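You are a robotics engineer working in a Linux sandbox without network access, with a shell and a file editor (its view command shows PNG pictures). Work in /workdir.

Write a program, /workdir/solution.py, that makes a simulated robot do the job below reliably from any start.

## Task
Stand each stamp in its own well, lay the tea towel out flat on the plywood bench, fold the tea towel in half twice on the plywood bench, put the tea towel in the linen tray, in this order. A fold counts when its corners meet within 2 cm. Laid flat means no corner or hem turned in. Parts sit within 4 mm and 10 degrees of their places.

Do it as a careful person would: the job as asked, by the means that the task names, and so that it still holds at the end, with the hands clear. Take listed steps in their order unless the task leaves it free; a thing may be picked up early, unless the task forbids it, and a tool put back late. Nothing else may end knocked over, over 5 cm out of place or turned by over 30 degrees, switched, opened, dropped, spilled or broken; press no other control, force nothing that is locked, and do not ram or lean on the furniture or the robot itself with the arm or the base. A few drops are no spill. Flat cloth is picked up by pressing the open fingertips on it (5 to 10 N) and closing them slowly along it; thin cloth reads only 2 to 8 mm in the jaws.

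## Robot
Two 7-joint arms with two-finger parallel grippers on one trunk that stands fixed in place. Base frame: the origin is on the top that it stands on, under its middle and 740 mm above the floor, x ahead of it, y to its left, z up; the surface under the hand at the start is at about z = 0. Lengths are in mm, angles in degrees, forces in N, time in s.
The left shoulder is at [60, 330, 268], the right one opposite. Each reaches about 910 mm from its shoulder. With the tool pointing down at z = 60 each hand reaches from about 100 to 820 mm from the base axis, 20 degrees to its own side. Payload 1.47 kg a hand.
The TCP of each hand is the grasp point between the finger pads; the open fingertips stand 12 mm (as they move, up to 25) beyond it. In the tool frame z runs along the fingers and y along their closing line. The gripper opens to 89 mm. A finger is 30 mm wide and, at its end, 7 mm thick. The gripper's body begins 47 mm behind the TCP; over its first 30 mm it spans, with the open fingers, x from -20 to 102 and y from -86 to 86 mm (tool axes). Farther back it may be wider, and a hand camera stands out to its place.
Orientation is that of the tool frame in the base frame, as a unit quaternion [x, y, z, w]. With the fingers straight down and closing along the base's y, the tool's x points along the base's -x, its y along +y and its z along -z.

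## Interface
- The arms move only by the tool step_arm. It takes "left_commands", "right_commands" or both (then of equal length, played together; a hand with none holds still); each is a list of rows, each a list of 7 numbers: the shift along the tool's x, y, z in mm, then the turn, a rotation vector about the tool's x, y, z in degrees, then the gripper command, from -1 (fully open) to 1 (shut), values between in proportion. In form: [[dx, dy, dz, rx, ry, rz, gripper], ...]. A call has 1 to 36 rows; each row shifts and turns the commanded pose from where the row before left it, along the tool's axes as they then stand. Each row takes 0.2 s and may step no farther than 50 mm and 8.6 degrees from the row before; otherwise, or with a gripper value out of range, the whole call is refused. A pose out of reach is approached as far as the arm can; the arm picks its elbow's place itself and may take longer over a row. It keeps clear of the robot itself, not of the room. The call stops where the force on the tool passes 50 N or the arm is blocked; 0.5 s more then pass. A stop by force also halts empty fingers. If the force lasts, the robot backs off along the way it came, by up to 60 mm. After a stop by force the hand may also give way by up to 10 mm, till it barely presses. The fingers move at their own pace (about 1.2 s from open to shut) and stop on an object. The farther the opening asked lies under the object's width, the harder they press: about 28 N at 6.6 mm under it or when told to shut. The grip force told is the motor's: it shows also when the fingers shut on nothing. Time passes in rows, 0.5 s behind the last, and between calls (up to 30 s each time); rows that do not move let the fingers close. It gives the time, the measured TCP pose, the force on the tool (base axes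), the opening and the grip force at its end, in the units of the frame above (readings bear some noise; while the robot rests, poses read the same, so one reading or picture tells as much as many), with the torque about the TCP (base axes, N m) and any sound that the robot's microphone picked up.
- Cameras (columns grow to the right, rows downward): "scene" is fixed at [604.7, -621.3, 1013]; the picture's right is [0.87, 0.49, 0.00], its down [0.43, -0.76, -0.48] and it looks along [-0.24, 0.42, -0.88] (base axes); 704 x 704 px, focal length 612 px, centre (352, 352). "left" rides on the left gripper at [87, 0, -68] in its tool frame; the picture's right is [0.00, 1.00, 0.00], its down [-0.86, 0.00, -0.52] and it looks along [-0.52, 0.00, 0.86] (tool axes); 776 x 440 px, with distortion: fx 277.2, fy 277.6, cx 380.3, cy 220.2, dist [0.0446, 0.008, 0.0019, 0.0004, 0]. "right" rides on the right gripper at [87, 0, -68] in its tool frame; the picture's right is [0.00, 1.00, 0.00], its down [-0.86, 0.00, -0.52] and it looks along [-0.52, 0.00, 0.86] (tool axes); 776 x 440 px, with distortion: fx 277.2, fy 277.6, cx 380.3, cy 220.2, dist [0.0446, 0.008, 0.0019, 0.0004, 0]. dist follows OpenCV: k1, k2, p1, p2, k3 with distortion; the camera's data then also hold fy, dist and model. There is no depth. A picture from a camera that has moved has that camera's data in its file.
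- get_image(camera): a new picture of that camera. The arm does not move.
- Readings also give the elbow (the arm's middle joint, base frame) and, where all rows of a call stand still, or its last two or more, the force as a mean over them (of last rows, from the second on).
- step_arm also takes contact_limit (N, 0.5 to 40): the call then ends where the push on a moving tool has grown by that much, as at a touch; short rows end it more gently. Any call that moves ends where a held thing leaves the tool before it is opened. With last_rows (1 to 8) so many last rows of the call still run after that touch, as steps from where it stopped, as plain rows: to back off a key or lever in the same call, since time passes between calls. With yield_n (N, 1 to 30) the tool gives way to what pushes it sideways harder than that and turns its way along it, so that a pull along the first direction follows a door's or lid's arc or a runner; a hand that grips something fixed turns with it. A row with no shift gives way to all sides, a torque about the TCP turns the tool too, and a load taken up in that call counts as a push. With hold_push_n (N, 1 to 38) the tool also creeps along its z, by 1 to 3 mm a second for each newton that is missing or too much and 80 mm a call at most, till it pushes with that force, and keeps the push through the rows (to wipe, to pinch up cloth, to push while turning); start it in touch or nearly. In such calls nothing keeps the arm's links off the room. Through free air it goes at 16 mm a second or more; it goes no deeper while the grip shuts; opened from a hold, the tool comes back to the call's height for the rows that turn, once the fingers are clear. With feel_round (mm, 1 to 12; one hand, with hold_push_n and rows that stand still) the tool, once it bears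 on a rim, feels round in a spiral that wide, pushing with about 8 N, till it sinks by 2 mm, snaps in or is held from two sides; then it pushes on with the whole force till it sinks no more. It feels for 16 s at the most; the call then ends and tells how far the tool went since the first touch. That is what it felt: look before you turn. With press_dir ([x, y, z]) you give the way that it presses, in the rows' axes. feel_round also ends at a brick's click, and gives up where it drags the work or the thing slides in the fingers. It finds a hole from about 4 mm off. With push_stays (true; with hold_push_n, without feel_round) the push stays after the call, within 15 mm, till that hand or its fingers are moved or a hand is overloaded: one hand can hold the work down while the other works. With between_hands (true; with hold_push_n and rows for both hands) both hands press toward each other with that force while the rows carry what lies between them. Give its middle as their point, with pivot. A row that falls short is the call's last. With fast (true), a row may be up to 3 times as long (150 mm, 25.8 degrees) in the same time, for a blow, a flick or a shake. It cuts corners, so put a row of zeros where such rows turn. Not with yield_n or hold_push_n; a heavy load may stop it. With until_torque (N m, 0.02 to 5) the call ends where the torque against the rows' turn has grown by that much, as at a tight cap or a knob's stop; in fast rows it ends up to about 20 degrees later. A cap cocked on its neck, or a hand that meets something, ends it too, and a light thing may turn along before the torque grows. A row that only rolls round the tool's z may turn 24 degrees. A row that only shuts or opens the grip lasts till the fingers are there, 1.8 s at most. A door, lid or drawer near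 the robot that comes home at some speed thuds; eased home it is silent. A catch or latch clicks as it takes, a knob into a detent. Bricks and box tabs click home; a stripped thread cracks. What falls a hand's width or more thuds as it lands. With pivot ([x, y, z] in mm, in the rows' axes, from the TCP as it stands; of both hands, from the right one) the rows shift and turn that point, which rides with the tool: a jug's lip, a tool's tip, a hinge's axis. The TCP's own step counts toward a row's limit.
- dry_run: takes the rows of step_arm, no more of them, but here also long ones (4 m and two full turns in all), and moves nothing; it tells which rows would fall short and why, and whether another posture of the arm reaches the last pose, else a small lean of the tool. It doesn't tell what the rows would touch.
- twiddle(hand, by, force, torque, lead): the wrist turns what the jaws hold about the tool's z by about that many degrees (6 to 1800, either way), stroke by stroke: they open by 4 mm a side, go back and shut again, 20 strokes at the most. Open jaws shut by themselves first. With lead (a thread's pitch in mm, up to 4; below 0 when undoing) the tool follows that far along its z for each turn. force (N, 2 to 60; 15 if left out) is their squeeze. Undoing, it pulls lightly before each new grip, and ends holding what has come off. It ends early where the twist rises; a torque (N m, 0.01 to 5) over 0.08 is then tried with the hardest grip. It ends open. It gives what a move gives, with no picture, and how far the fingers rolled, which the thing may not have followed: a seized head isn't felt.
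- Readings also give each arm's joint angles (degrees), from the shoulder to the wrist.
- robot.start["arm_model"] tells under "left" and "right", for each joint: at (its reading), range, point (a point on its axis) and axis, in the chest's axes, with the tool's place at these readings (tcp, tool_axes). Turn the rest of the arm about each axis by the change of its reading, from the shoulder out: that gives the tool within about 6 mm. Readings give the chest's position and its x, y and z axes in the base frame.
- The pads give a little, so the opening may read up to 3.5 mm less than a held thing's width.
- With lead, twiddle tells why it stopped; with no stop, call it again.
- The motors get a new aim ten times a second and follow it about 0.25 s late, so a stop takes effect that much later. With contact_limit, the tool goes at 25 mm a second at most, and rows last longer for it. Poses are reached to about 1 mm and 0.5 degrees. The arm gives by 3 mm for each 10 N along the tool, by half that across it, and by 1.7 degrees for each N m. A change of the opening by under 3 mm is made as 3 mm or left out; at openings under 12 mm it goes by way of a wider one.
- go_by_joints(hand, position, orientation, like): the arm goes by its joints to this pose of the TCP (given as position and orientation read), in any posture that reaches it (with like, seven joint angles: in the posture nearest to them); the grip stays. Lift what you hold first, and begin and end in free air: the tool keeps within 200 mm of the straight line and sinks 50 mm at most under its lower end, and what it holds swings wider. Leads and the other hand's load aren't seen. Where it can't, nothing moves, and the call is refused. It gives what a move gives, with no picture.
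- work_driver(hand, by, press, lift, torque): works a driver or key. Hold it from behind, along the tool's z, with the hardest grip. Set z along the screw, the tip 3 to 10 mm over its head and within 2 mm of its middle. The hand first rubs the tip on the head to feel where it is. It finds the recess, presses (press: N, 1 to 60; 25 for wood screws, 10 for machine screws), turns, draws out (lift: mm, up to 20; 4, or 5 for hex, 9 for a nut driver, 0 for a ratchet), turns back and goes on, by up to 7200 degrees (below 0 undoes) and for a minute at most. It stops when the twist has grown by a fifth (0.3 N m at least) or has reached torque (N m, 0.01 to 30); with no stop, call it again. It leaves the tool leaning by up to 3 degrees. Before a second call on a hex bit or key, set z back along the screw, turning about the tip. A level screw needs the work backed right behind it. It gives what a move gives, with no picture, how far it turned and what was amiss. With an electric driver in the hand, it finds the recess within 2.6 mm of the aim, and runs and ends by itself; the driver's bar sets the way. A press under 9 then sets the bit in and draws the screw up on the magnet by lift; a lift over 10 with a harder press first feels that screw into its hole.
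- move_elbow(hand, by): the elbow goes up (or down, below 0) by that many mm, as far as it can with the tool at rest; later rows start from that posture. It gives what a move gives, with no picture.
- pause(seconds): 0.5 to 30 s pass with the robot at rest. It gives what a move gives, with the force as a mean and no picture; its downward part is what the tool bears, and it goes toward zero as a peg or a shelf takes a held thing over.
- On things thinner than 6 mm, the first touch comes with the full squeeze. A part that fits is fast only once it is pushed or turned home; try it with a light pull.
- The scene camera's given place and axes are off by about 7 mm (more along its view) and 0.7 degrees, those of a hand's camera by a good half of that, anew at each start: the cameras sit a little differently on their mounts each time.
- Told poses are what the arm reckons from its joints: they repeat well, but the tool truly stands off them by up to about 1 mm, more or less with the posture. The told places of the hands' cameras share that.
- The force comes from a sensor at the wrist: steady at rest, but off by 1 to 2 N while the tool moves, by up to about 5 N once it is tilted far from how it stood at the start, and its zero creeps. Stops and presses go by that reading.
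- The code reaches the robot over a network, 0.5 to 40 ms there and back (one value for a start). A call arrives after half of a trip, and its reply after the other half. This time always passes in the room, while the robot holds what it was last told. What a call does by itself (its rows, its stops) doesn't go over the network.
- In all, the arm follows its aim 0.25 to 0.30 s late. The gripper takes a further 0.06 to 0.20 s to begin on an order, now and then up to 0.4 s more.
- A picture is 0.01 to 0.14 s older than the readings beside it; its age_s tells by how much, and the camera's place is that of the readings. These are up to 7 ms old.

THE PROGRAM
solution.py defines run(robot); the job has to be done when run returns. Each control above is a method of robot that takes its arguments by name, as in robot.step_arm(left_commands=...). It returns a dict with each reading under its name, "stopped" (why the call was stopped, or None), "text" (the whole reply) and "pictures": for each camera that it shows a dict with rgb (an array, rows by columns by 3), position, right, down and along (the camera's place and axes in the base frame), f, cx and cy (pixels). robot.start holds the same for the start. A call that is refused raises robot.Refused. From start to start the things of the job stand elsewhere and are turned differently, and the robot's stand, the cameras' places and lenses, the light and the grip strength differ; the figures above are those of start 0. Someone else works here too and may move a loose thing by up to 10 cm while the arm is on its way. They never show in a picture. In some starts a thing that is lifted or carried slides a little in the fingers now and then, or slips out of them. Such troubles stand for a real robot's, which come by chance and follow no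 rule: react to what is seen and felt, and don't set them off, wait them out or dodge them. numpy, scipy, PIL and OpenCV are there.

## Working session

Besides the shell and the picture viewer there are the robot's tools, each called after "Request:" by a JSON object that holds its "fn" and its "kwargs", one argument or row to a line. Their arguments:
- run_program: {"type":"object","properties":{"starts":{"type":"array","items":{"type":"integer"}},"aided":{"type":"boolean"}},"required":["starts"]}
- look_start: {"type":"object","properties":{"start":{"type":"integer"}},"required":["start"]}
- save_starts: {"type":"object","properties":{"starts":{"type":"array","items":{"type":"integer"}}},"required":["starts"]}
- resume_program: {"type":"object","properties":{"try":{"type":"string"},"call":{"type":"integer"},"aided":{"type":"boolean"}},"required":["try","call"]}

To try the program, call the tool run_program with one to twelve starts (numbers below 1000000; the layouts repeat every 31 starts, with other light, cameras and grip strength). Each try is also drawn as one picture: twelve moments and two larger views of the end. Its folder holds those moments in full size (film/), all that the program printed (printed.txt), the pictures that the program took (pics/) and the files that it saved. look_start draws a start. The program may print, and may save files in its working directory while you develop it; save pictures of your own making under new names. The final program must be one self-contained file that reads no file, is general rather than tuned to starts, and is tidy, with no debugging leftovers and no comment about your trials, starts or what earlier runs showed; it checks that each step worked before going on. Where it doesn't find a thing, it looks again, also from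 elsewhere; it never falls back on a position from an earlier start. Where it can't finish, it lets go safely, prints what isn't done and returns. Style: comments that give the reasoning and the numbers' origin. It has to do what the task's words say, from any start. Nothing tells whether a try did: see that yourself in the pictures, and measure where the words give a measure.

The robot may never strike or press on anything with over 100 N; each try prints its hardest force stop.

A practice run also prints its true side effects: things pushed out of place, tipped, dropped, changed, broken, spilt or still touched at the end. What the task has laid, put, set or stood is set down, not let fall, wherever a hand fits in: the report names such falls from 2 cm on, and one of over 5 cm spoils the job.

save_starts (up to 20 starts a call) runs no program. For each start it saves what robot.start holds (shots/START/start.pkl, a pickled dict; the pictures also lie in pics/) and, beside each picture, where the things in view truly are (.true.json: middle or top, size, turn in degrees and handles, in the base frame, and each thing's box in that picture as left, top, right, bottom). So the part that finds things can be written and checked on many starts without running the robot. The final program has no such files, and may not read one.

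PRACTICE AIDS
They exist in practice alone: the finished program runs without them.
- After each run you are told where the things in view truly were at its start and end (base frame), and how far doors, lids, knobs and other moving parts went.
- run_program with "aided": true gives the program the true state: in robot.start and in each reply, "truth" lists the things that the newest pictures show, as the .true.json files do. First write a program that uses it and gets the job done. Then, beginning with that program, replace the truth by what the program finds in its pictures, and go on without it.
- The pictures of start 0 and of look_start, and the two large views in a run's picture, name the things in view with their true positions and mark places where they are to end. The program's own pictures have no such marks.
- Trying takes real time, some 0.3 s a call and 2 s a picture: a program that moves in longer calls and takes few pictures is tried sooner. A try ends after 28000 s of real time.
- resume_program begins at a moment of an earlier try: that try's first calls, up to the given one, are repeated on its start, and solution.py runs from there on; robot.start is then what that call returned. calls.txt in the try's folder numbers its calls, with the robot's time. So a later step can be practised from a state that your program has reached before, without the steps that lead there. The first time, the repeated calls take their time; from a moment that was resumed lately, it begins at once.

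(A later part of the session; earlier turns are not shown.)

```bash
cd /workdir && cat src/00_head.py src/05_debug.py src/10_geom.py src/20_view.py src/50_arms.py
```

```text
import cv2
import numpy as np
from scipy.spatial.transform import Rotation
import pickle, time  #DBG
np.set_printoptions(precision=1, suppress=True, linewidth=200)  #DBG
LOG, NOTES, TRUTH = [], [], {}  #DBG
def note(*a): NOTES.append(" ".join(map(str, a)))  #DBG
def say(*a): note(*a); print(*a)  #DBG
def remember(**k): LOG[-1].update(k)  #DBG
def picture(arms, c): arms.robot.get_image(camera=c)  #DBG
def trace(arms, hands): note("     t", arms.now["time"], "#%d" % arms.robot.calls, *["%s%s w%s F%s E%s" % (h[0], np.round(arms.pose(h)[:6], 1).tolist(), arms.width(h), arms.force(h).tolist(), np.int32(arms.now[h + "_elbow"]).tolist()) for h in hands], arms.now["stopped"] or "")  #DBG
def compare(s):  #DBG
    t = TRUTH.get(NAMES[s.k] + " stamp")  #DBG
    if t: note("  truth", NAMES[s.k], s.point([-5.25 * (s.k == 2), 0, 26]) - t["centre"], t["tilt"], round(s.tilt), round(nearest(bearing(s.axes[:, 0]) - t["yaw"] - [0, 0, 30, 30, 90, 90, 90, -18][s.k], 0, SYMMETRY[s.k]), 1))  #DBG
class Spy:  #DBG
    def __init__(self, r): self.r, self.start, self.Refused, self.calls, self.last = r, r.start, r.Refused, 0, r.start  #DBG
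    def __getattr__(self, name):  #DBG
        def call(**k):  #DBG
            self.calls += 1  #DBG
            out = getattr(self.r, name)(**k)  #DBG
            if name == "get_image":  #DBG
                T = {t["name"]: t for t in out.get("truth") or []}  #DBG
                TRUTH.update(T)  #DBG
                pic = dict(out["pictures"][k["camera"]])  #DBG
                pic["rgb"] = cv2.imencode(".png", np.ascontiguousarray(pic["rgb"]), [cv2.IMWRITE_PNG_COMPRESSION, 1])[1]  #DBG
                LOG.append(dict(cam=k["camera"], pic=pic, truth=T, call=self.calls, now={a: b for a, b in self.last.items() if a not in ("pictures", "truth", "arm_model")}))  #DBG
                note("     pic", len(LOG) - 1, k["camera"])  #DBG
            elif name != "dry_run": self.last = out  #DBG
            return out  #DBG
        return call  #DBG
    def save(self):  #DBG
        pickle.dump(LOG, open("log.pkl", "wb")); open("notes.txt", "w").write("\n".join(NOTES) + "\n")  #DBG
X = dict(bite=[0, 17, 20, 0, 28], scoop=[0, 4.5, 7, 0, 12], sweep=18, carry="spine", flips=0)  #DBG
def tw(tag, **k):  #DBG
    t = TRUTH.get("tea towel"); remember(tag=tag, **k); note("  TRUTH", tag, t and (t["lies_open"], t["top_z"], np.int32(t["own_corners"]).tolist()))  #DBG
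def snap(arms, tag, cam): picture(arms, cam); tw(tag)  #DBG
def gaps():  #DBG
    t = TRUTH.get("tea towel")  #DBG
    if t: c = np.array(t["own_corners"]); return [int(np.linalg.norm(c[i] - c[j])) for i, j in ((0, 1), (2, 3), (0, 3), (1, 2), (0, 2), (1, 3))]  #DBG


# ---------------------------------------------------------------- geometry

def unit(v):
    v = np.asarray(v, float)
    return v / np.maximum(np.linalg.norm(v, axis=-1, keepdims=True), 1e-9)


def heading(deg):
    return np.array([np.cos(np.radians(deg)), np.sin(np.radians(deg))])


def bearing(v):
    return float(np.degrees(np.arctan2(v[1], v[0])))


def nearest(angle, to, period=360.0):
    """The angle, shifted by whole periods, that lies nearest to another."""
    return to + (angle - to + period / 2) % period - period / 2


def turned(points, deg):
    c, s = heading(deg)
    return np.asarray(points, float) @ np.array([[c, s], [-s, c]])


def at_height(points, z):
    points = np.asarray(points, float)
    return np.concatenate([points, np.broadcast_to(z, points.shape[:-1])[..., None]], -1)


def spin(vector):
    """Rotation matrix of a rotation vector in degrees."""
    return cv2.Rodrigues(np.radians(np.asarray(vector, float)))[0]


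def ring(count, rx, ry, first=0.0):
    a = np.radians(first + np.arange(count) * 360.0 / count)
    return np.stack([rx * np.cos(a), ry * np.sin(a)], -1)


def rectangle(length, width):
    return np.array([[1, 1], [-1, 1], [-1, -1], [1, -1]]) * [length / 2, width / 2]


def grown(polygon, by):
    """A convex, counter-clockwise polygon with every side moved outward."""
    side = unit(np.roll(polygon, -1, 0) - polygon)
    after = np.stack([side[:, 1], -side[:, 0]], -1)
    before = np.roll(after, 1, 0)
    return polygon + by * (after + before) / (1 + (after * before).sum(1, keepdims=True))


def along_edges(starts, ends, step):
    """Points about a step apart on straight edges: points, directions, edge numbers."""
    counts = np.maximum(1, np.round(np.linalg.norm(ends - starts, axis=1) / step)).astype(int)
    edge = np.repeat(np.arange(len(counts)), counts)
    share = (np.arange(len(edge)) - (np.cumsum(counts) - counts)[edge] + 0.5) / counts[edge]
    span = (ends - starts)[edge]
    return starts[edge] + share[:, None] * span, unit(span), edge


def outline(polygon, step):
    return along_edges(polygon, np.roll(polygon, -1, 0), step)[:2]


def box_distance(points, box):
    """Distance from points to a box (middle, yaw, size) seen from above; below 0 inside it."""
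    middle, yaw, size = box
    over = np.abs(turned(np.asarray(points)[..., :2] - middle, -yaw)) - np.asarray(size) / 2
    return np.linalg.norm(np.maximum(over, 0), axis=-1) + np.minimum(over.max(-1), 0)


def within(points, polygon, margin=0.0):
    """Which points lie in a convex, counter-clockwise polygon that has grown by `margin`."""
    side = unit(np.roll(polygon, -1, 0) - polygon)
    offset = points[..., None, :] - polygon
    return (offset[..., 0] * side[:, 1] - offset[..., 1] * side[:, 0]).max(-1) < margin


def hull_of(points):
    """Numbers of the points that form their convex hull, counter-clockwise."""
    return cv2.convexHull(np.float32(points), returnPoints=False).ravel()


def crossing(origins, directions):
    """The point nearest to several rays."""
    flat = [np.eye(3) - np.outer(d, d) for d in directions]
    return np.linalg.lstsq(np.concatenate(flat), np.concatenate([f @ o for f, o in zip(flat, origins)]),
                           rcond=None)[0]


def solve(residuals, start, rounds=3):
    """Gauss-Newton on a few parameters that are all of the order of mm and degrees."""
    x = np.array(start, float)
    for _ in range(rounds):
        r = residuals(x)
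        jacobian = np.stack([(residuals(x + 0.01 * e) - r) / 0.01 for e in np.eye(len(x))], 1)
        x -= np.linalg.solve(jacobian.T @ jacobian + 1e-4 * np.eye(len(x)), jacobian.T @ r)
    return x


# ---------------------------------------------------------------- pictures

# The handles, the wells' rims and the towel's print share eight colours, in this order.
RED, BLUE, GREEN, YELLOW, ORANGE, PURPLE, PINK, TEAL = range(8)
PAINTS = [(225, 85, 75), (75, 115, 195), (90, 165, 85), (240, 200, 60),
          (245, 165, 85), (165, 115, 205), (245, 165, 200), (95, 195, 195)]
# Where each lies in hue (degrees) and saturation, from deep shade to glare. Wood borders on
# orange and yellow, and the board on teal, so these three begin at a higher saturation.
GAMUTS = [[(-2, .33), (12, .40), (15, 1), (-12, 1), (-12, .58), (-1, .54)],
          [(201, .25), (238, .2), (238, 1), (201, 1)],
          [(78, .28), (140, .22), (147, .4), (147, 1), (78, 1)],
          [(33, .72), (45, .52), (56, .38), (68, .36), (68, 1), (32, 1)],
          [(16, .5), (25, .56), (32, .68), (32, 1), (16, 1)],
          [(246, .15), (292, .14), (316, .38), (300, 1), (246, 1)],
          [(294, .07), (338, .08), (358, .36), (358, .54), (334, .6), (302, .2)],
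          [(152, .36), (197, .37), (197, 1), (152, 1)]]


def gamut_table(corners):
    """A gamut with soft borders, to be looked up by saturation (per cent) and hue."""
    table = np.zeros((101, 3 * 360), np.float32)
    cv2.fillPoly(table, [np.int32(np.multiply(corners, [1, 100]) + [360, 0])], 1.0)
    return cv2.GaussianBlur(table, (0, 0), 1.8).reshape(101, 3, 360).sum(1)


GAMUT_TABLES = [gamut_table(corners) for corners in GAMUTS]


def sample(image, pixels):
    """Bilinear look-up at an array of (column, row); zero outside the picture."""
    flat = np.asarray(pixels, np.float32).reshape(-1, 2)
    count = len(flat)
    rows = np.zeros((count // 1024 + 1, 1024, 2), np.float32)  # remap takes no long rows
    rows.reshape(-1, 2)[:count] = flat
    values = cv2.remap(image, rows, None, cv2.INTER_LINEAR)
    values = values.reshape(-1, *image.shape[2:])[:count]
    return values.reshape(*np.shape(pixels)[:-1], *image.shape[2:])


def ramp(value, low, high):
    return np.clip((value - low) / (high - low), 0, 1)


class View:
    """A picture and its camera. `mount` corrects the told place of the camera:
    a shift (mm) and a turn (degrees), both in the camera's own axes."""

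    def __init__(self, picture, mount=np.zeros(6)):
        self.rgb = cv2.GaussianBlur(np.asarray(picture["rgb"], np.float32), (0, 0), 0.8)
        u, _, vt = np.linalg.svd(np.array([picture[k] for k in ("right", "down", "along")], float))
        self.told = np.array(picture["position"], float), u @ vt
        self.focal = np.array([picture["f"], picture.get("fy", picture["f"])], float)
        self.centre = np.array([picture["cx"], picture["cy"]], float)
        self.dist = np.array(picture.get("dist", np.zeros(5)), float)
        self.hsv = cv2.cvtColor(self.rgb / 255, cv2.COLOR_RGB2HSV)
        self.maps = {}
        self.covers = []  # outlines (pixels) of things that are known to stand in the way
        self.remount(mount)

    def remount(self, mount):
        position, axes = self.told
        self.position = position + mount[:3] @ axes
        self.axes = spin(mount[3:]).T @ axes

    def project(self, points):
        q = (np.asarray(points, float) - self.position) @ self.axes.T
        x, y = (q[..., i] / np.maximum(q[..., 2], 1.0) for i in (0, 1))
        k1, k2, p1, p2, k3 = self.dist
        r = np.minimum(x * x + y * y, 9.0)
        radial = 1 + r * (k1 + r * (k2 + r * k3))
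        return np.stack([x * radial + 2 * p1 * x * y + p2 * (r + 2 * x * x),
                         y * radial + 2 * p2 * x * y + p1 * (r + 2 * y * y)], -1) * self.focal + self.centre

    def rays(self, pixels):
        """Directions in the base frame in which these pixels look."""
        lens = np.array([[self.focal[0], 0, self.centre[0]], [0, self.focal[1], self.centre[1]], [0, 0, 1]])
        flat = cv2.undistortPoints(np.reshape(pixels, (-1, 1, 2)).astype(float), lens, self.dist)
        return unit(at_height(flat.reshape(np.shape(pixels)), 1.0) @ self.axes)

    def scale(self, point):
        """Pixels per mm at a point."""
        return self.focal[0] / max((point - self.position) @ self.axes[2], 20.0)

    def sees(self, points, margin=3):
        pixels = self.project(points)
        return ((pixels >= margin) & (pixels < np.array(self.rgb.shape[1::-1]) - margin)).all(-1)

    def cover(self, points):
        pixels = self.project(points)
        self.covers.append(pixels[hull_of(pixels)])

    def shows(self, points, margin=3):
        """Which points are in the picture with nothing known in front of them."""
        shown, pixels = self.sees(points, margin), self.project(points)
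        for polygon in self.covers:
            shown = shown & ~within(pixels, polygon, margin)
        return shown

    def colour(self, k):
        """How surely each pixel has colour k, from 0 to 1."""
        if k not in self.maps:
            hue, saturation, value = cv2.split(self.hsv)
            inside = GAMUT_TABLES[k][np.int32(saturation * 100 + 0.5), np.int32(hue + 0.5) % 360]
            self.maps[k] = np.float32(inside * ramp(value, 0.18, 0.28))  # black has no hue to trust
        return self.maps[k]

    def across(self, points, directions):
        """Pixels of points on edges, and the edges' normals in the picture."""
        pixels = self.project(points)
        along = unit(self.project(points + 0.5 * directions) - pixels)
        return pixels, np.stack([along[..., 1], -along[..., 0]], -1)

    def contrast(self, pixels, normals):
        """Change of colour over two pixels across an edge, relative to the brightness there."""
        a, b = sample(self.rgb, pixels + normals), sample(self.rgb, pixels - normals)
        return np.linalg.norm(a - b, axis=-1) / (np.linalg.norm(a + b, axis=-1) / 2 + 60)

    def snap(self, points, directions, reach, width=0.0):
        """The picture's edges within `reach` pixels of a model's: pixels, normals, weights.
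        With a `width` (mm, on level ground) it finds the middle of painted lines instead."""
        pixels, normals = self.across(points, directions)
        steps = np.linspace(-reach, reach, 2 * int(2 * reach) + 1)
        line = pixels[:, None] + steps[:, None] * normals[:, None]
        strength = self.contrast(line, normals[:, None])
        if width:
            border = self.project(points + width / 2 * np.cross(directions, [0, 0, 1])) - pixels
            border = ((border * normals).sum(-1, keepdims=True) * normals)[:, None]
            strength = np.sqrt(self.contrast(line + border, normals[:, None])
                               * self.contrast(line - border, normals[:, None]))
        peak = np.zeros_like(strength, bool)
        peak[:, 1:-1] = (strength[:, 1:-1] >= strength[:, :-2]) & (strength[:, 1:-1] > strength[:, 2:])
        best = (np.sqrt(strength) * peak * np.exp(-(steps / reach) ** 2)).argmax(1)
        each, inner = np.arange(len(best)), np.clip(best, 1, len(steps) - 2)
        before, top, after = (strength[each, inner + i] for i in (-1, 0, 1))
        fine = np.clip(0.5 * (after - before) / np.maximum(2 * top - before - after, 1e-6), -1, 1)
        offset = steps[inner] + fine * (steps[1] - steps[0])
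        weight = peak[each, best] * ramp(top, 0.02, 0.12) * self.shows(points)
        weight = weight / (1 + (2 * offset / reach) ** 2)
        return pixels + offset[:, None] * normals, normals, np.sqrt(weight)

    def misfit(self, points, found):
        pixels, normals, weights = found
        return ((self.project(points) - pixels) * normals).sum(-1) * weights


class Grid:
    """A map of the bench from above, with cells of `step` mm; rows run along x."""

    def __init__(self, low, high, step):
        self.low, self.step = np.array(low, float), step
        self.xy = np.stack(np.meshgrid(np.arange(low[0], high[0], step),
                                       np.arange(low[1], high[1], step), indexing="ij"), -1)

    def pixels(self, view, z):
        return view.project(at_height(self.xy, z)).astype(np.float32)

    def draw(self, view, image, z):
        return sample(image, self.pixels(view, z))

    def read(self, image, points):
        return sample(image, ((np.asarray(points)[..., :2] - self.low) / self.step)[..., ::-1])

    def peak(self, image):
        return self.xy[np.unravel_index(image.argmax(), image.shape)]


# ---------------------------------------------------------------- the arms

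LEFT, RIGHT = "left", "right"
SHOULDER = {LEFT: np.array([60.0, 330.0]), RIGHT: np.array([60.0, -330.0])}
SHOULDER_HEIGHT = 268.0
WRIST, WRIST_OFFSET = 247.0, 76.0  # the wrist's bend lies that far behind the TCP and beside the tool's axis
DOWN = np.diag([-1.0, 1.0, -1.0])  # the tool's axes with the fingers straight down, at yaw 0
WIDE = 89.0                        # the gripper's full opening
TIP = 24.5                         # from the TCP to the ends of nearly shut fingers
CAMERA = np.array([87.0, 0.0, -68.0])  # the hand camera in the tool's axes


class Trouble(Exception):
    """A step didn't go as planned. The caller looks again and tries anew."""


def pose(point, yaw, opening, pitch=0.0, roll=0.0):
    """A hand's pose as seven numbers that can be interpolated. The camera looks along the yaw's
    heading from behind the fingers; a pitch above 0 leans the hand over with the camera on top."""
    return np.array([*point, yaw, pitch, roll, opening], float)


def tool_axes(p):
    return Rotation.from_euler("ZYX", p[3:6], degrees=True).as_matrix() @ DOWN


def pose_of(position, axes, about_yaw, opening):
    yaw, pitch, roll = Rotation.from_matrix(axes @ DOWN).as_euler("ZYX", degrees=True)
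    return pose(position, nearest(yaw, about_yaw), opening, pitch, roll)


def changed(p, z=None, opening=None, up=0.0, back=0.0):
    """A pose at another height or opening, raised, or drawn back along the fingers."""
    p = p.copy()
    p[:3] += np.array([0, 0, up]) - back * tool_axes(p)[:, 2]
    p[2] = p[2] if z is None else z
    p[6] = p[6] if opening is None else opening
    return p


def easy_yaw(hand, point):
    """The yaw at which the wrist is in the middle of its 175 degrees to either side."""
    return bearing(np.asarray(point)[:2] - SHOULDER[hand]) - 180


def tip_pose(hand, tip, yaw, opening, lean=(0.0, 0.0), level=False):
    """The pose with the fingertips at a point. The hand's top leans by `lean` (degrees toward x and y), and
    by as much more as the arm needs: upper arm and forearm make 649 mm, the elbow folds no tighter than
    to 245 mm, and with a high wrist nearer than 300 mm it would stick out behind, at the wall.
    With `level` the hand only leans so that both fingertips stay equally high."""
    away = tip[:2] - SHOULDER[hand]
    toward = heading(yaw) if level else unit(away) if np.linalg.norm(away) > 450 else heading(0)
    for more in sorted(range(-40, 41), key=abs):
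        axes = spin(np.cross([0, 0, 1], [*lean + more * toward, 0])) @ tool_axes(pose([0, 0, 0], yaw, 0))
        wrist = tip - (TIP + WRIST) * axes[:, 2] - [*SHOULDER[hand], SHOULDER_HEIGHT]
        out, up = np.hypot(*wrist[:2]), wrist[2]
        if out > 245 + 55 * ramp(up, 0, 180) and np.hypot(out - WRIST_OFFSET, up) < 635:
            break
    return pose_of(tip - TIP * axes[:, 2] + [0, 0, 15 * abs(axes[2, 0])], axes, yaw, opening)


class Arms:
    """Both arms, moved by poses. step_arm counts from the pose last commanded, and its readings
    scatter by 0.3 mm, so that pose is kept here and only drawn a little toward each reading."""

    def __init__(self, robot):
        self.robot, self.now = robot, robot.start
        self.mount = {hand: np.zeros(6) for hand in SHOULDER}
        self.poses = {hand: self.reading(hand, self.width(hand)) for hand in SHOULDER}

    def width(self, hand):
        return self.now[hand + "_gripper_width"]

    def force(self, hand):
        return np.array(self.now[hand + "_force"], float)

    def pose(self, hand):
        return self.poses[hand].copy()

    def tip(self, hand):
        return changed(self.pose(hand), back=-TIP)[:3]

    def reading(self, hand, opening):
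        """The measured pose, with the yaw counted on through full turns as the wrist has it."""
        position = self.now[hand + "_position"]
        wrist = self.now[hand + "_joint angles"][6] * (1 if hand == LEFT else -1)
        axes = Rotation.from_quat(self.now[hand + "_orientation"]).as_matrix()
        return pose_of(position, axes, easy_yaw(hand, position) + wrist, opening)

    def step(self, paths, **options):
        """One call of step_arm. Returns None on arrival, or else why it ended early."""
        self.now = self.robot.step_arm(
            **{hand + "_commands": self.rows(hand, path) for hand, path in paths.items()}, **options)
        ended, pressing = self.now["stopped"], "hold_push_n" in options
        for hand, path in paths.items():
            off = self.reading(hand, path[-1][6]) - path[-1]
            off[3] = off[3] if abs(off[3]) < 270 else nearest(off[3], 0)
            if not (ended or pressing) and (np.linalg.norm(off[:3]) > 8 or np.abs(off[3:6]).max() > 5):
                ended = "the %s arm fell short" % hand
            self.poses[hand] = path[-1] + off * (1.0 if ended or pressing else 0.25)
        trace(self, paths)  #DBG
        return ended

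    def rows(self, hand, poses):
        here = self.pose(hand)
        position, axes, rows = here[:3], tool_axes(here), []
        for p in poses:
            shift = (p[:3] - position) @ axes
            turn = Rotation.from_matrix(axes.T @ tool_axes(p)).as_rotvec(degrees=True)
            shift *= 49.5 / max(49.5, np.linalg.norm(shift))
            turn *= 8.55 / max(8.55, np.linalg.norm(turn))
            rows.append(np.round([*shift, *turn, np.clip(1 - 2 * p[6] / WIDE, -1, 1)], 4).tolist())
            position, axes = position + axes @ shift, axes @ spin(turn)
        return rows

    def move(self, paths, step=45.0, **options):
        """Take one hand or both through lists of poses, at up to `step` mm a row.
        Returns None on arrival, or else why the move ended early."""
        count = len(next(iter(paths.values())))
        points = np.array([[self.pose(hand), *path] for hand, path in paths.items()])
        poses = []
        for i in range(count):
            change = points[:, i + 1] - points[:, i]
            rows = int(np.ceil(max(1, np.linalg.norm(change[:, :3], axis=1).max() / step,
                                   np.abs(change[:, 3:6]).sum(1).max() / 8.4)))
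            poses += [points[:, i] + change * (row + 1) / rows for row in range(rows)]
        for first in range(0, len(poses), 35):
            part = np.array(poses[first:first + 35])
            if not options:
                part = np.concatenate([part, part[-1:]])  # a row of rest lets the late arm catch up
            ended = self.step({hand: part[:, i] for i, hand in enumerate(paths)}, **options)
            if ended and not self.now["stopped"]:  # an arm that only lagged gets there with a second call
                note("     short", self.now["text"][:200].replace("\n", " "))  #DBG
                here = np.array([self.pose(hand) for hand in paths])
                part = part[np.abs(part - here)[..., :6].sum((1, 2)).argmin():]
                ended = self.step({hand: part[:, i] for i, hand in enumerate(paths)}, **options)
            if ended:
                return ended
        return None

    def raise_elbow(self, hand):
        """As the wrist turns, the elbow drifts sideways, toward the walls. At its highest it is back in line."""
        here = self.pose(hand)
        reach = (here[:3] - WRIST * tool_axes(here)[:, 2])[:2] - SHOULDER[hand]
        aside = turned(self.now[hand + "_elbow"][:2] - SHOULDER[hand], -bearing(reach))[1]
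        if abs(aside) > 50:
            before = self.now[hand + "_elbow"]  #DBG
            self.now = self.robot.move_elbow(hand=hand, by=150)
            note("     elbow", hand, int(aside), before, self.now[hand + "_elbow"], self.reading(hand, here[6]) - here, self.now["time"])  #DBG

    def go(self, paths, step=45.0):
        """A move through free air, which has to arrive."""
        for hand, path in paths.items():
            if np.abs(np.array(path) - self.pose(hand))[:, :4].max() > 90:
                self.raise_elbow(hand)
        stopped = self.move(paths, step)
        if stopped:
            raise Trouble(stopped)

    def grip(self, openings, **options):
        """Move only the fingers; such a row lasts till they are there."""
        self.step({hand: [changed(self.pose(hand), opening=opening)] for hand, opening in openings.items()},
                  **options)

    def travel(self, hand, aim, height):
        """Up to a height that clears everything, across, and down to a pose."""
        here = self.pose(hand)
        self.go({hand: [changed(here, z=max(here[2], height)), changed(aim, z=max(aim[2], height)), aim]})

    def look(self, hand):
        """A picture of the hand's camera, in which the places of its own fingers are known."""
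        view = View(self.robot.get_image(camera=hand)["pictures"][hand], self.mount[hand])
        here, half = self.pose(hand), self.width(hand) / 2
        tip = 12 + (TIP - 11.5) * np.sqrt(max(1 - (2 * half / WIDE) ** 2, 0))  # they swing on an arc
        for side in (-1, 1):
            finger = [[x, side * y, z] for x in (-15, 15) for y, z in
                      ((half, tip), (half + 9, tip), (half, -30), (half + 30, -30))]
            view.cover(here[:3] + finger @ tool_axes(here).T)
        return view
```

```bash
cd /workdir && cat src/70_towel.py
```

```text
# ---------------------------------------------------------------- seeing the towel

# The towel's own axes: u along its long hems, v along its short ones, from its middle. Both faces
# bear 7 by 5 shapes, and their colour steps on by one in a row and by three in a column.
TOWEL = np.array([422.0, 302.0])
CELLS = np.array([(column, row) for column in range(7) for row in range(5)])
SPOTS = (CELLS - [3, 2]) * [56.5, 56.7]
INKS = (CELLS @ [1, 3]) % 8
INK_HUES = [(352, 15), (200, 240), (72, 149), (38, 72), (15, 38), (240, 298), (298, 352), (149, 200)]
INK_AREAS = np.array([450.0, 450, 300, 400, 450, 440, 280, 390])
BENCH_MAP = Grid([30, -520], [760, 420], 1.5)


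def disc(diameter):
    """A round kernel of that many mm on the bench's map."""
    return cv2.getStructuringElement(cv2.MORPH_ELLIPSE, (int(diameter / BENCH_MAP.step) | 1,) * 2)


def find_shapes(image):
    """The print's shapes on the bench's map: rows of x, y, colour and the share of the shape that shows."""
    hue, saturation, value = cv2.split(cv2.cvtColor(image / 255, cv2.COLOR_RGB2HSV))
    saturation *= value > 0.2
    hue -= 6 * ramp(value, 0.96, 1.0) * (hue > 25) * (hue < 72)  # glare turns orange toward yellow
    ground = cv2.morphologyEx(saturation, cv2.MORPH_OPEN, disc(34))
    ink = saturation - ground
    # Half of a shape's strength marks its true border, however blurred the picture is.
    inked = (ink > 0.5 * cv2.dilate(ink, np.ones((7, 7)))) & (ink > 0.1) & (ground < 0.33)
    found = []
    for k, (low, high) in enumerate(INK_HUES):
        mask = cv2.morphologyEx(np.uint8(inked & ((hue - low) % 360 < (high - low) % 360)),
                                cv2.MORPH_OPEN, np.ones((3, 3)))
        count, labels, boxes, middles = cv2.connectedComponentsWithStats(mask)
        for i in range(1, count):
            column, row, width, height, area = boxes[i]
            share = area * BENCH_MAP.step ** 2 / INK_AREAS[k]
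            patch = np.s_[row:row + height, column:column + width]
            strength = saturation[patch][labels[patch] == i].max()
            if 0.2 < share < 1.9 and max(width, height) < 36 and strength > (0.48 if k in (YELLOW, ORANGE) else 0.22):
                found.append((*BENCH_MAP.low + BENCH_MAP.step * middles[i, ::-1], k, share))
    return np.array(found).reshape(-1, 4)


def readings_of(shapes):
    """All pairs of a shape's number and a cell that has its colour."""
    return np.nonzero(shapes[:, 2, None] == INKS)


def label_shapes(shapes):
    """Which shape lies in each cell of the print (-1: none), however the towel is crumpled.
    Cloth doesn't stretch, which rules readings out, and where it lies smooth, neighbours keep
    their spacing, which speaks for one. A beam search takes the shapes one by one."""
    shape, cell = readings_of(shapes)
    places, shares = shapes[shape, :2], np.minimum(shapes[shape, 3] + 0.2, 1)
    apart = np.linalg.norm(places[:, None] - places, axis=-1)
    along = np.linalg.norm(SPOTS[cell][:, None] - SPOTS[cell], axis=-1)
    smooth = np.exp(-((apart - along) / 9) ** 2)
    gain = np.outer(shares, shares) * ((along < 60) * (0.3 + 0.7 * smooth) + (along // 20 == 3) * 0.5 * smooth)
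    gain -= np.maximum(apart - 1.06 * along - 10, 0) / 8
    gain[along == 0] = -99
    gaps = np.linalg.norm(shapes[:, None, :2] - shapes[:, :2], axis=-1)
    order = [int(((gaps < 90) @ np.minimum(shapes[:, 3], 1)).argmax())]
    while len(order) < len(shapes):
        gap = gaps[order].min(0) / np.minimum(shapes[:, 3], 0.8)
        gap[order] = np.inf
        order.append(int(gap.argmin()))
    scores, chosen = np.zeros(1), np.zeros((1, len(shape)))
    for i in order:
        options = np.flatnonzero(shape == i)
        scores = np.column_stack([scores[:, None] + chosen @ gain[:, options] - 0.15, scores])
        beam, option = np.unravel_index(np.argsort(-scores, axis=None)[:1500], scores.shape)
        scores, chosen = scores[beam, option], chosen[beam]
        taken = option < len(options)
        chosen[taken, options[option[taken]]] = 1
    labels = np.full(len(CELLS), -1)
    labels[cell[chosen[0] > 0]] = shape[chosen[0] > 0]
    return labels


class Sheet:
    """Where a smooth part of the towel lies; `face` is -1 where its other side is up."""

    def __init__(self, middle, yaw, face):
        self.middle, self.yaw, self.face = np.array(middle, float), yaw, face

    def point(self, own):
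        return self.middle + turned(np.multiply(own, [1, self.face]), self.yaw)

    def own(self, points):
        return turned(points - self.middle, -self.yaw) * [1, self.face]


def sheet_through(own, places, face, weights=None):
    """The sheet that best brings points in the towel's own axes to these places."""
    weights = np.ones(len(own)) if weights is None else weights
    a, b = np.multiply(own, [1, face]) @ [1, 1j], np.asarray(places) @ [1, 1j]
    a0, b0 = np.average(a, weights=weights), np.average(b, weights=weights)
    yaw = np.degrees(np.angle((weights * (b - b0) * np.conj(a - a0)).sum()))
    return Sheet([b0.real, b0.imag] - turned([a0.real, a0.imag], yaw), yaw, face)


def misses(sheet, shapes):
    """For each cell, the distance from where it should lie to the nearest shape of its colour,
    and that shape's number."""
    gaps = np.linalg.norm(sheet.point(SPOTS)[:, None] - shapes[:, :2], axis=-1)
    gaps[INKS[:, None] != shapes[:, 2]] = 999
    return gaps.min(1), gaps.argmin(1)


def find_sheet(shapes, cells, faces=(1, -1)):
    """The sheet on which most of these cells (a mask) show; None if fewer than four do."""
    shape, cell = readings_of(shapes)
    whole = cells[cell] & (shapes[shape, 3] > 0.6)
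    places, own = shapes[shape[whole], :2], SPOTS[cell[whole]]
    apart, along = (np.linalg.norm(p[:, None] - p, axis=-1) for p in (places, own))
    pairs = np.argwhere(np.triu((np.abs(apart - along) < 7) & (along > 50) & (along < 90)))
    sheets = [sheet_through(own[pair], places[pair], face) for pair in pairs for face in faces]
    sheet = max(sheets, key=lambda s: ramp(misses(s, shapes)[0][cells], 18, 4).sum(), default=None)
    for reach in (18, 12, 12):
        if sheet is None:
            break
        gaps, numbers = misses(sheet, shapes)
        near = cells & (gaps < reach) & (shapes[numbers, 3] > 0.6)
        sheet = sheet_through(SPOTS[near], shapes[numbers[near], :2], sheet.face) if near.sum() > 3 else None
    return sheet


class Sighting:
    """What one picture shows of the towel, outside some boxes that hold other things."""

    def __init__(self, view, boxes, z=2.0):
        self.image = BENCH_MAP.draw(view, view.rgb, z)
        self.hidden = ~view.shows(at_height(BENCH_MAP.xy, z))
        shapes = find_shapes(self.image)
        self.shapes = shapes[np.min([box_distance(shapes[:, :2], box) for box in boxes], 0) > 5]
        labels = label_shapes(self.shapes) if len(self.shapes) else np.full(len(CELLS), -1)
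        self.known = labels >= 0
        if self.known.sum() < 4:
            raise Trouble("the tea towel isn't in sight")
        self.places = self.shapes[labels, :2]
        self.shares = self.shapes[labels, 3] * self.known
        # The colour cast varies, so tints are measured from the cloth's own in this very picture.
        tint = self.image / (self.image.sum(-1, keepdims=True) + 1)
        tint -= np.median(BENCH_MAP.read(tint, self.places[self.known, None] + ring(8, 24, 24)), (0, 1))
        self.tinge, self.warmth = np.linalg.norm(tint, axis=-1), tint @ [1, 0, -1]

    def trace(self, front, boxes):
        """The towel's outline: the pale patch round the print, short of the bench's front edge."""
        light = self.image.max(-1)
        other = self.hidden | (BENCH_MAP.xy[..., 0] > front - 4) | (light < 0.45 * np.median(light[~self.hidden]))
        for box in boxes:
            other |= box_distance(BENCH_MAP.xy, box) < 2
        cells = (self.places[self.known] - BENCH_MAP.low) / BENCH_MAP.step
        blank = np.ones(light.shape, np.uint8)
        blank[tuple(np.int32(cells).T)] = 0
        away = cv2.distanceTransform(blank, cv2.DIST_L2, 5) * BENCH_MAP.step  # from the nearest shape
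        # Sheen makes the wood pale in places, so each part of the hem is held against the wood next to it.
        bare = np.float32((away > 70) & ~other)
        wood, weight = (cv2.GaussianBlur(np.float32(part), (0, 0), 16) for part in (self.tinge * bare, bare))
        woodiness = self.tinge / np.maximum((wood + 0.002 * np.median(self.tinge[bare > 0])) / (weight + 0.002), 0.012)
        other |= (woodiness > 0.65) | (away > 100)
        sure = cv2.morphologyEx(np.uint8((woodiness < 0.25) & (away < 70) & ~other), cv2.MORPH_OPEN, disc(7))
        # Between the sure parts, the sharpest edge decides.
        pale = np.uint8(cv2.watershed(np.uint8(self.image), np.int32(sure + 2 * other)) == 1)
        border = max(cv2.findContours(pale, cv2.RETR_EXTERNAL, cv2.CHAIN_APPROX_SIMPLE)[0],
                     key=lambda line: sum(cv2.pointPolygonTest(line, cell[::-1].copy(), False) > 0 for cell in cells))
        cloth = cv2.drawContours(np.zeros(pale.shape, np.float32), [border], 0, 1.0, cv2.FILLED)
        self.cloth = (cloth + cv2.dilate(cloth, np.ones((3, 3)))) / 2  # the watershed's line is half cloth
        points = BENCH_MAP.low + BENCH_MAP.step * border[:, 0, ::-1]
        middle, _, yaw = cv2.minAreaRect(np.float32(points))
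        yaw = nearest(yaw, 0, 90)
        self.box = np.array(middle), yaw, np.ptp(turned(points, -yaw), axis=0)
        self.whole = not (self.hidden & (cv2.dilate(cloth, disc(12)) > 0)).any()
        return self

    def front_edge(self, beyond):
        """The x at which the wood's warm tint drops most, all along the bench."""
        warmth = self.warmth[:, ~self.hidden[BENCH_MAP.xy[:, 0, 0] > beyond].any(0)]
        drop = np.percentile(cv2.blur(warmth[:-6] - warmth[6:], (1, 5)), 60, axis=1)
        ahead = BENCH_MAP.xy[3:-3, 0, 0]
        return float(ahead[(drop * (ahead > beyond)).argmax()])

    def reach(self, point, direction, half=10.0):
        """How far the cloth goes on from a point, on a strip to both sides of a ray."""
        steps = np.arange(-24.5, 70)
        strip = point + steps[:, None, None] * direction + np.linspace(-half, half, 7)[:, None] * turned(direction, 90)
        return float(np.percentile(BENCH_MAP.read(self.cloth, strip).sum(0), 65)) - 25

    def corner(self, guess, u, v):
        """The outline's corner near a guess; u and v point outward along its two hems."""
        inner = guess - 20 * (u + v)
        for way in (u, v, u, v):
            inner = inner + way * (self.reach(inner, way) - 20)
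        return inner + 20 * (u + v)

    def box_corner(self, ahead, left):
        """A corner of the outline, by the signs of its side."""
        middle, yaw, size = self.box
        return self.corner(middle + turned(size / 2 * [ahead, left], yaw),
                           ahead * heading(yaw), left * heading(yaw + 90))

    def patch(self, column, row):
        """The sheet through the shapes round a cell, if they lie smooth; else None."""
        cells = (np.abs(CELLS - [column, row]).max(1) <= 1) & (self.shares > 0.6)
        if cells.sum() < 3 or np.ptp(CELLS[cells], axis=0).min() == 0:
            return None
        own, places = SPOTS[cells], self.places[cells]
        error, sheet = min(((np.linalg.norm(sheet.point(own) - places, axis=1).max(), sheet) for sheet in
                            (sheet_through(own, places, face) for face in (1, -1))), key=lambda pair: pair[0])
        return sheet if error < 9 else None

    def lack(self, column, row):
        """By how much the margin outside a shape at the border falls short of its full width."""
        sheet, cell = self.patch(column, row), 5 * column + row
        if sheet is None or self.shares[cell] < 0.6:
            return np.inf
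        margin = (TOWEL / 2 - np.abs(SPOTS[cell])) * np.sign(SPOTS[cell]) * [column in (0, 6), row in (0, 4)]
        ways = [way for way in (margin, margin * [1, 0], margin * [0, 1]) if way.any()]
        return max(np.linalg.norm(way) - self.reach(self.places[cell], unit(sheet.point(way) - sheet.middle),
                                                    2.0 if way.all() else 10.0) for way in ways)

    def flatness(self):
        """The worst fault of a towel that should lie flat, in mm: of a margin, or of the print's spacing."""
        if self.shares.min() < 0.6:
            return np.inf
        places = self.places.reshape(7, 5, 2)
        steps = np.concatenate([np.linalg.norm(np.diff(places, axis=axis), axis=-1).ravel() for axis in (0, 1)])
        return max(SPOTS[1, 1] - SPOTS[0, 1] - steps.min(),
                   *[self.lack(*cell) for cell in CELLS if cell[0] in (0, 6) or cell[1] in (0, 4)])


TRAY_SIZE, TRAY_RIM, TRAY_FLOOR = (285.0, 215.0), 25.0, 4.0


def spot_tray(view, around, span):
    """The tray's box within `span` mm of a place, and how clearly it shows: white within its rim,
    wood outside."""
    grid = Grid(np.subtract(around, span + 198), np.add(around, span + 199), 3.0)
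    hue, saturation, value = cv2.split(cv2.cvtColor(grid.draw(view, view.rgb, TRAY_RIM) / 255, cv2.COLOR_RGB2HSV))
    wood = np.median(saturation[(hue > 15) & (hue < 60) & (saturation > 0.2)])
    white = np.float32((1 - 2 * ramp(saturation / wood, 0.45, 0.75)) * (value > 0.3))
    cells = np.stack(np.mgrid[-66:67, -66:67], -1) * grid.step

    def likeness(yaw):
        outside = box_distance(cells, ([0, 0], yaw, TRAY_SIZE))
        pattern = np.float32(np.clip(-outside / 3, -1, 1) * np.where(np.abs(outside) < 15, 1, 0.1 * (outside < 0)))
        score = cv2.matchTemplate(white, pattern, cv2.TM_CCORR) / np.abs(pattern).sum()
        row, column = np.unravel_index(score.argmax(), score.shape)
        return float(score.max()), tuple(grid.xy[row + 66, column + 66]), yaw

    best = max(likeness(yaw) for yaw in range(-90, 90, 5))
    score, middle, yaw = max(likeness(best[2] + turn) for turn in range(-3, 4))
    return (np.array(middle), yaw, TRAY_SIZE), score
```

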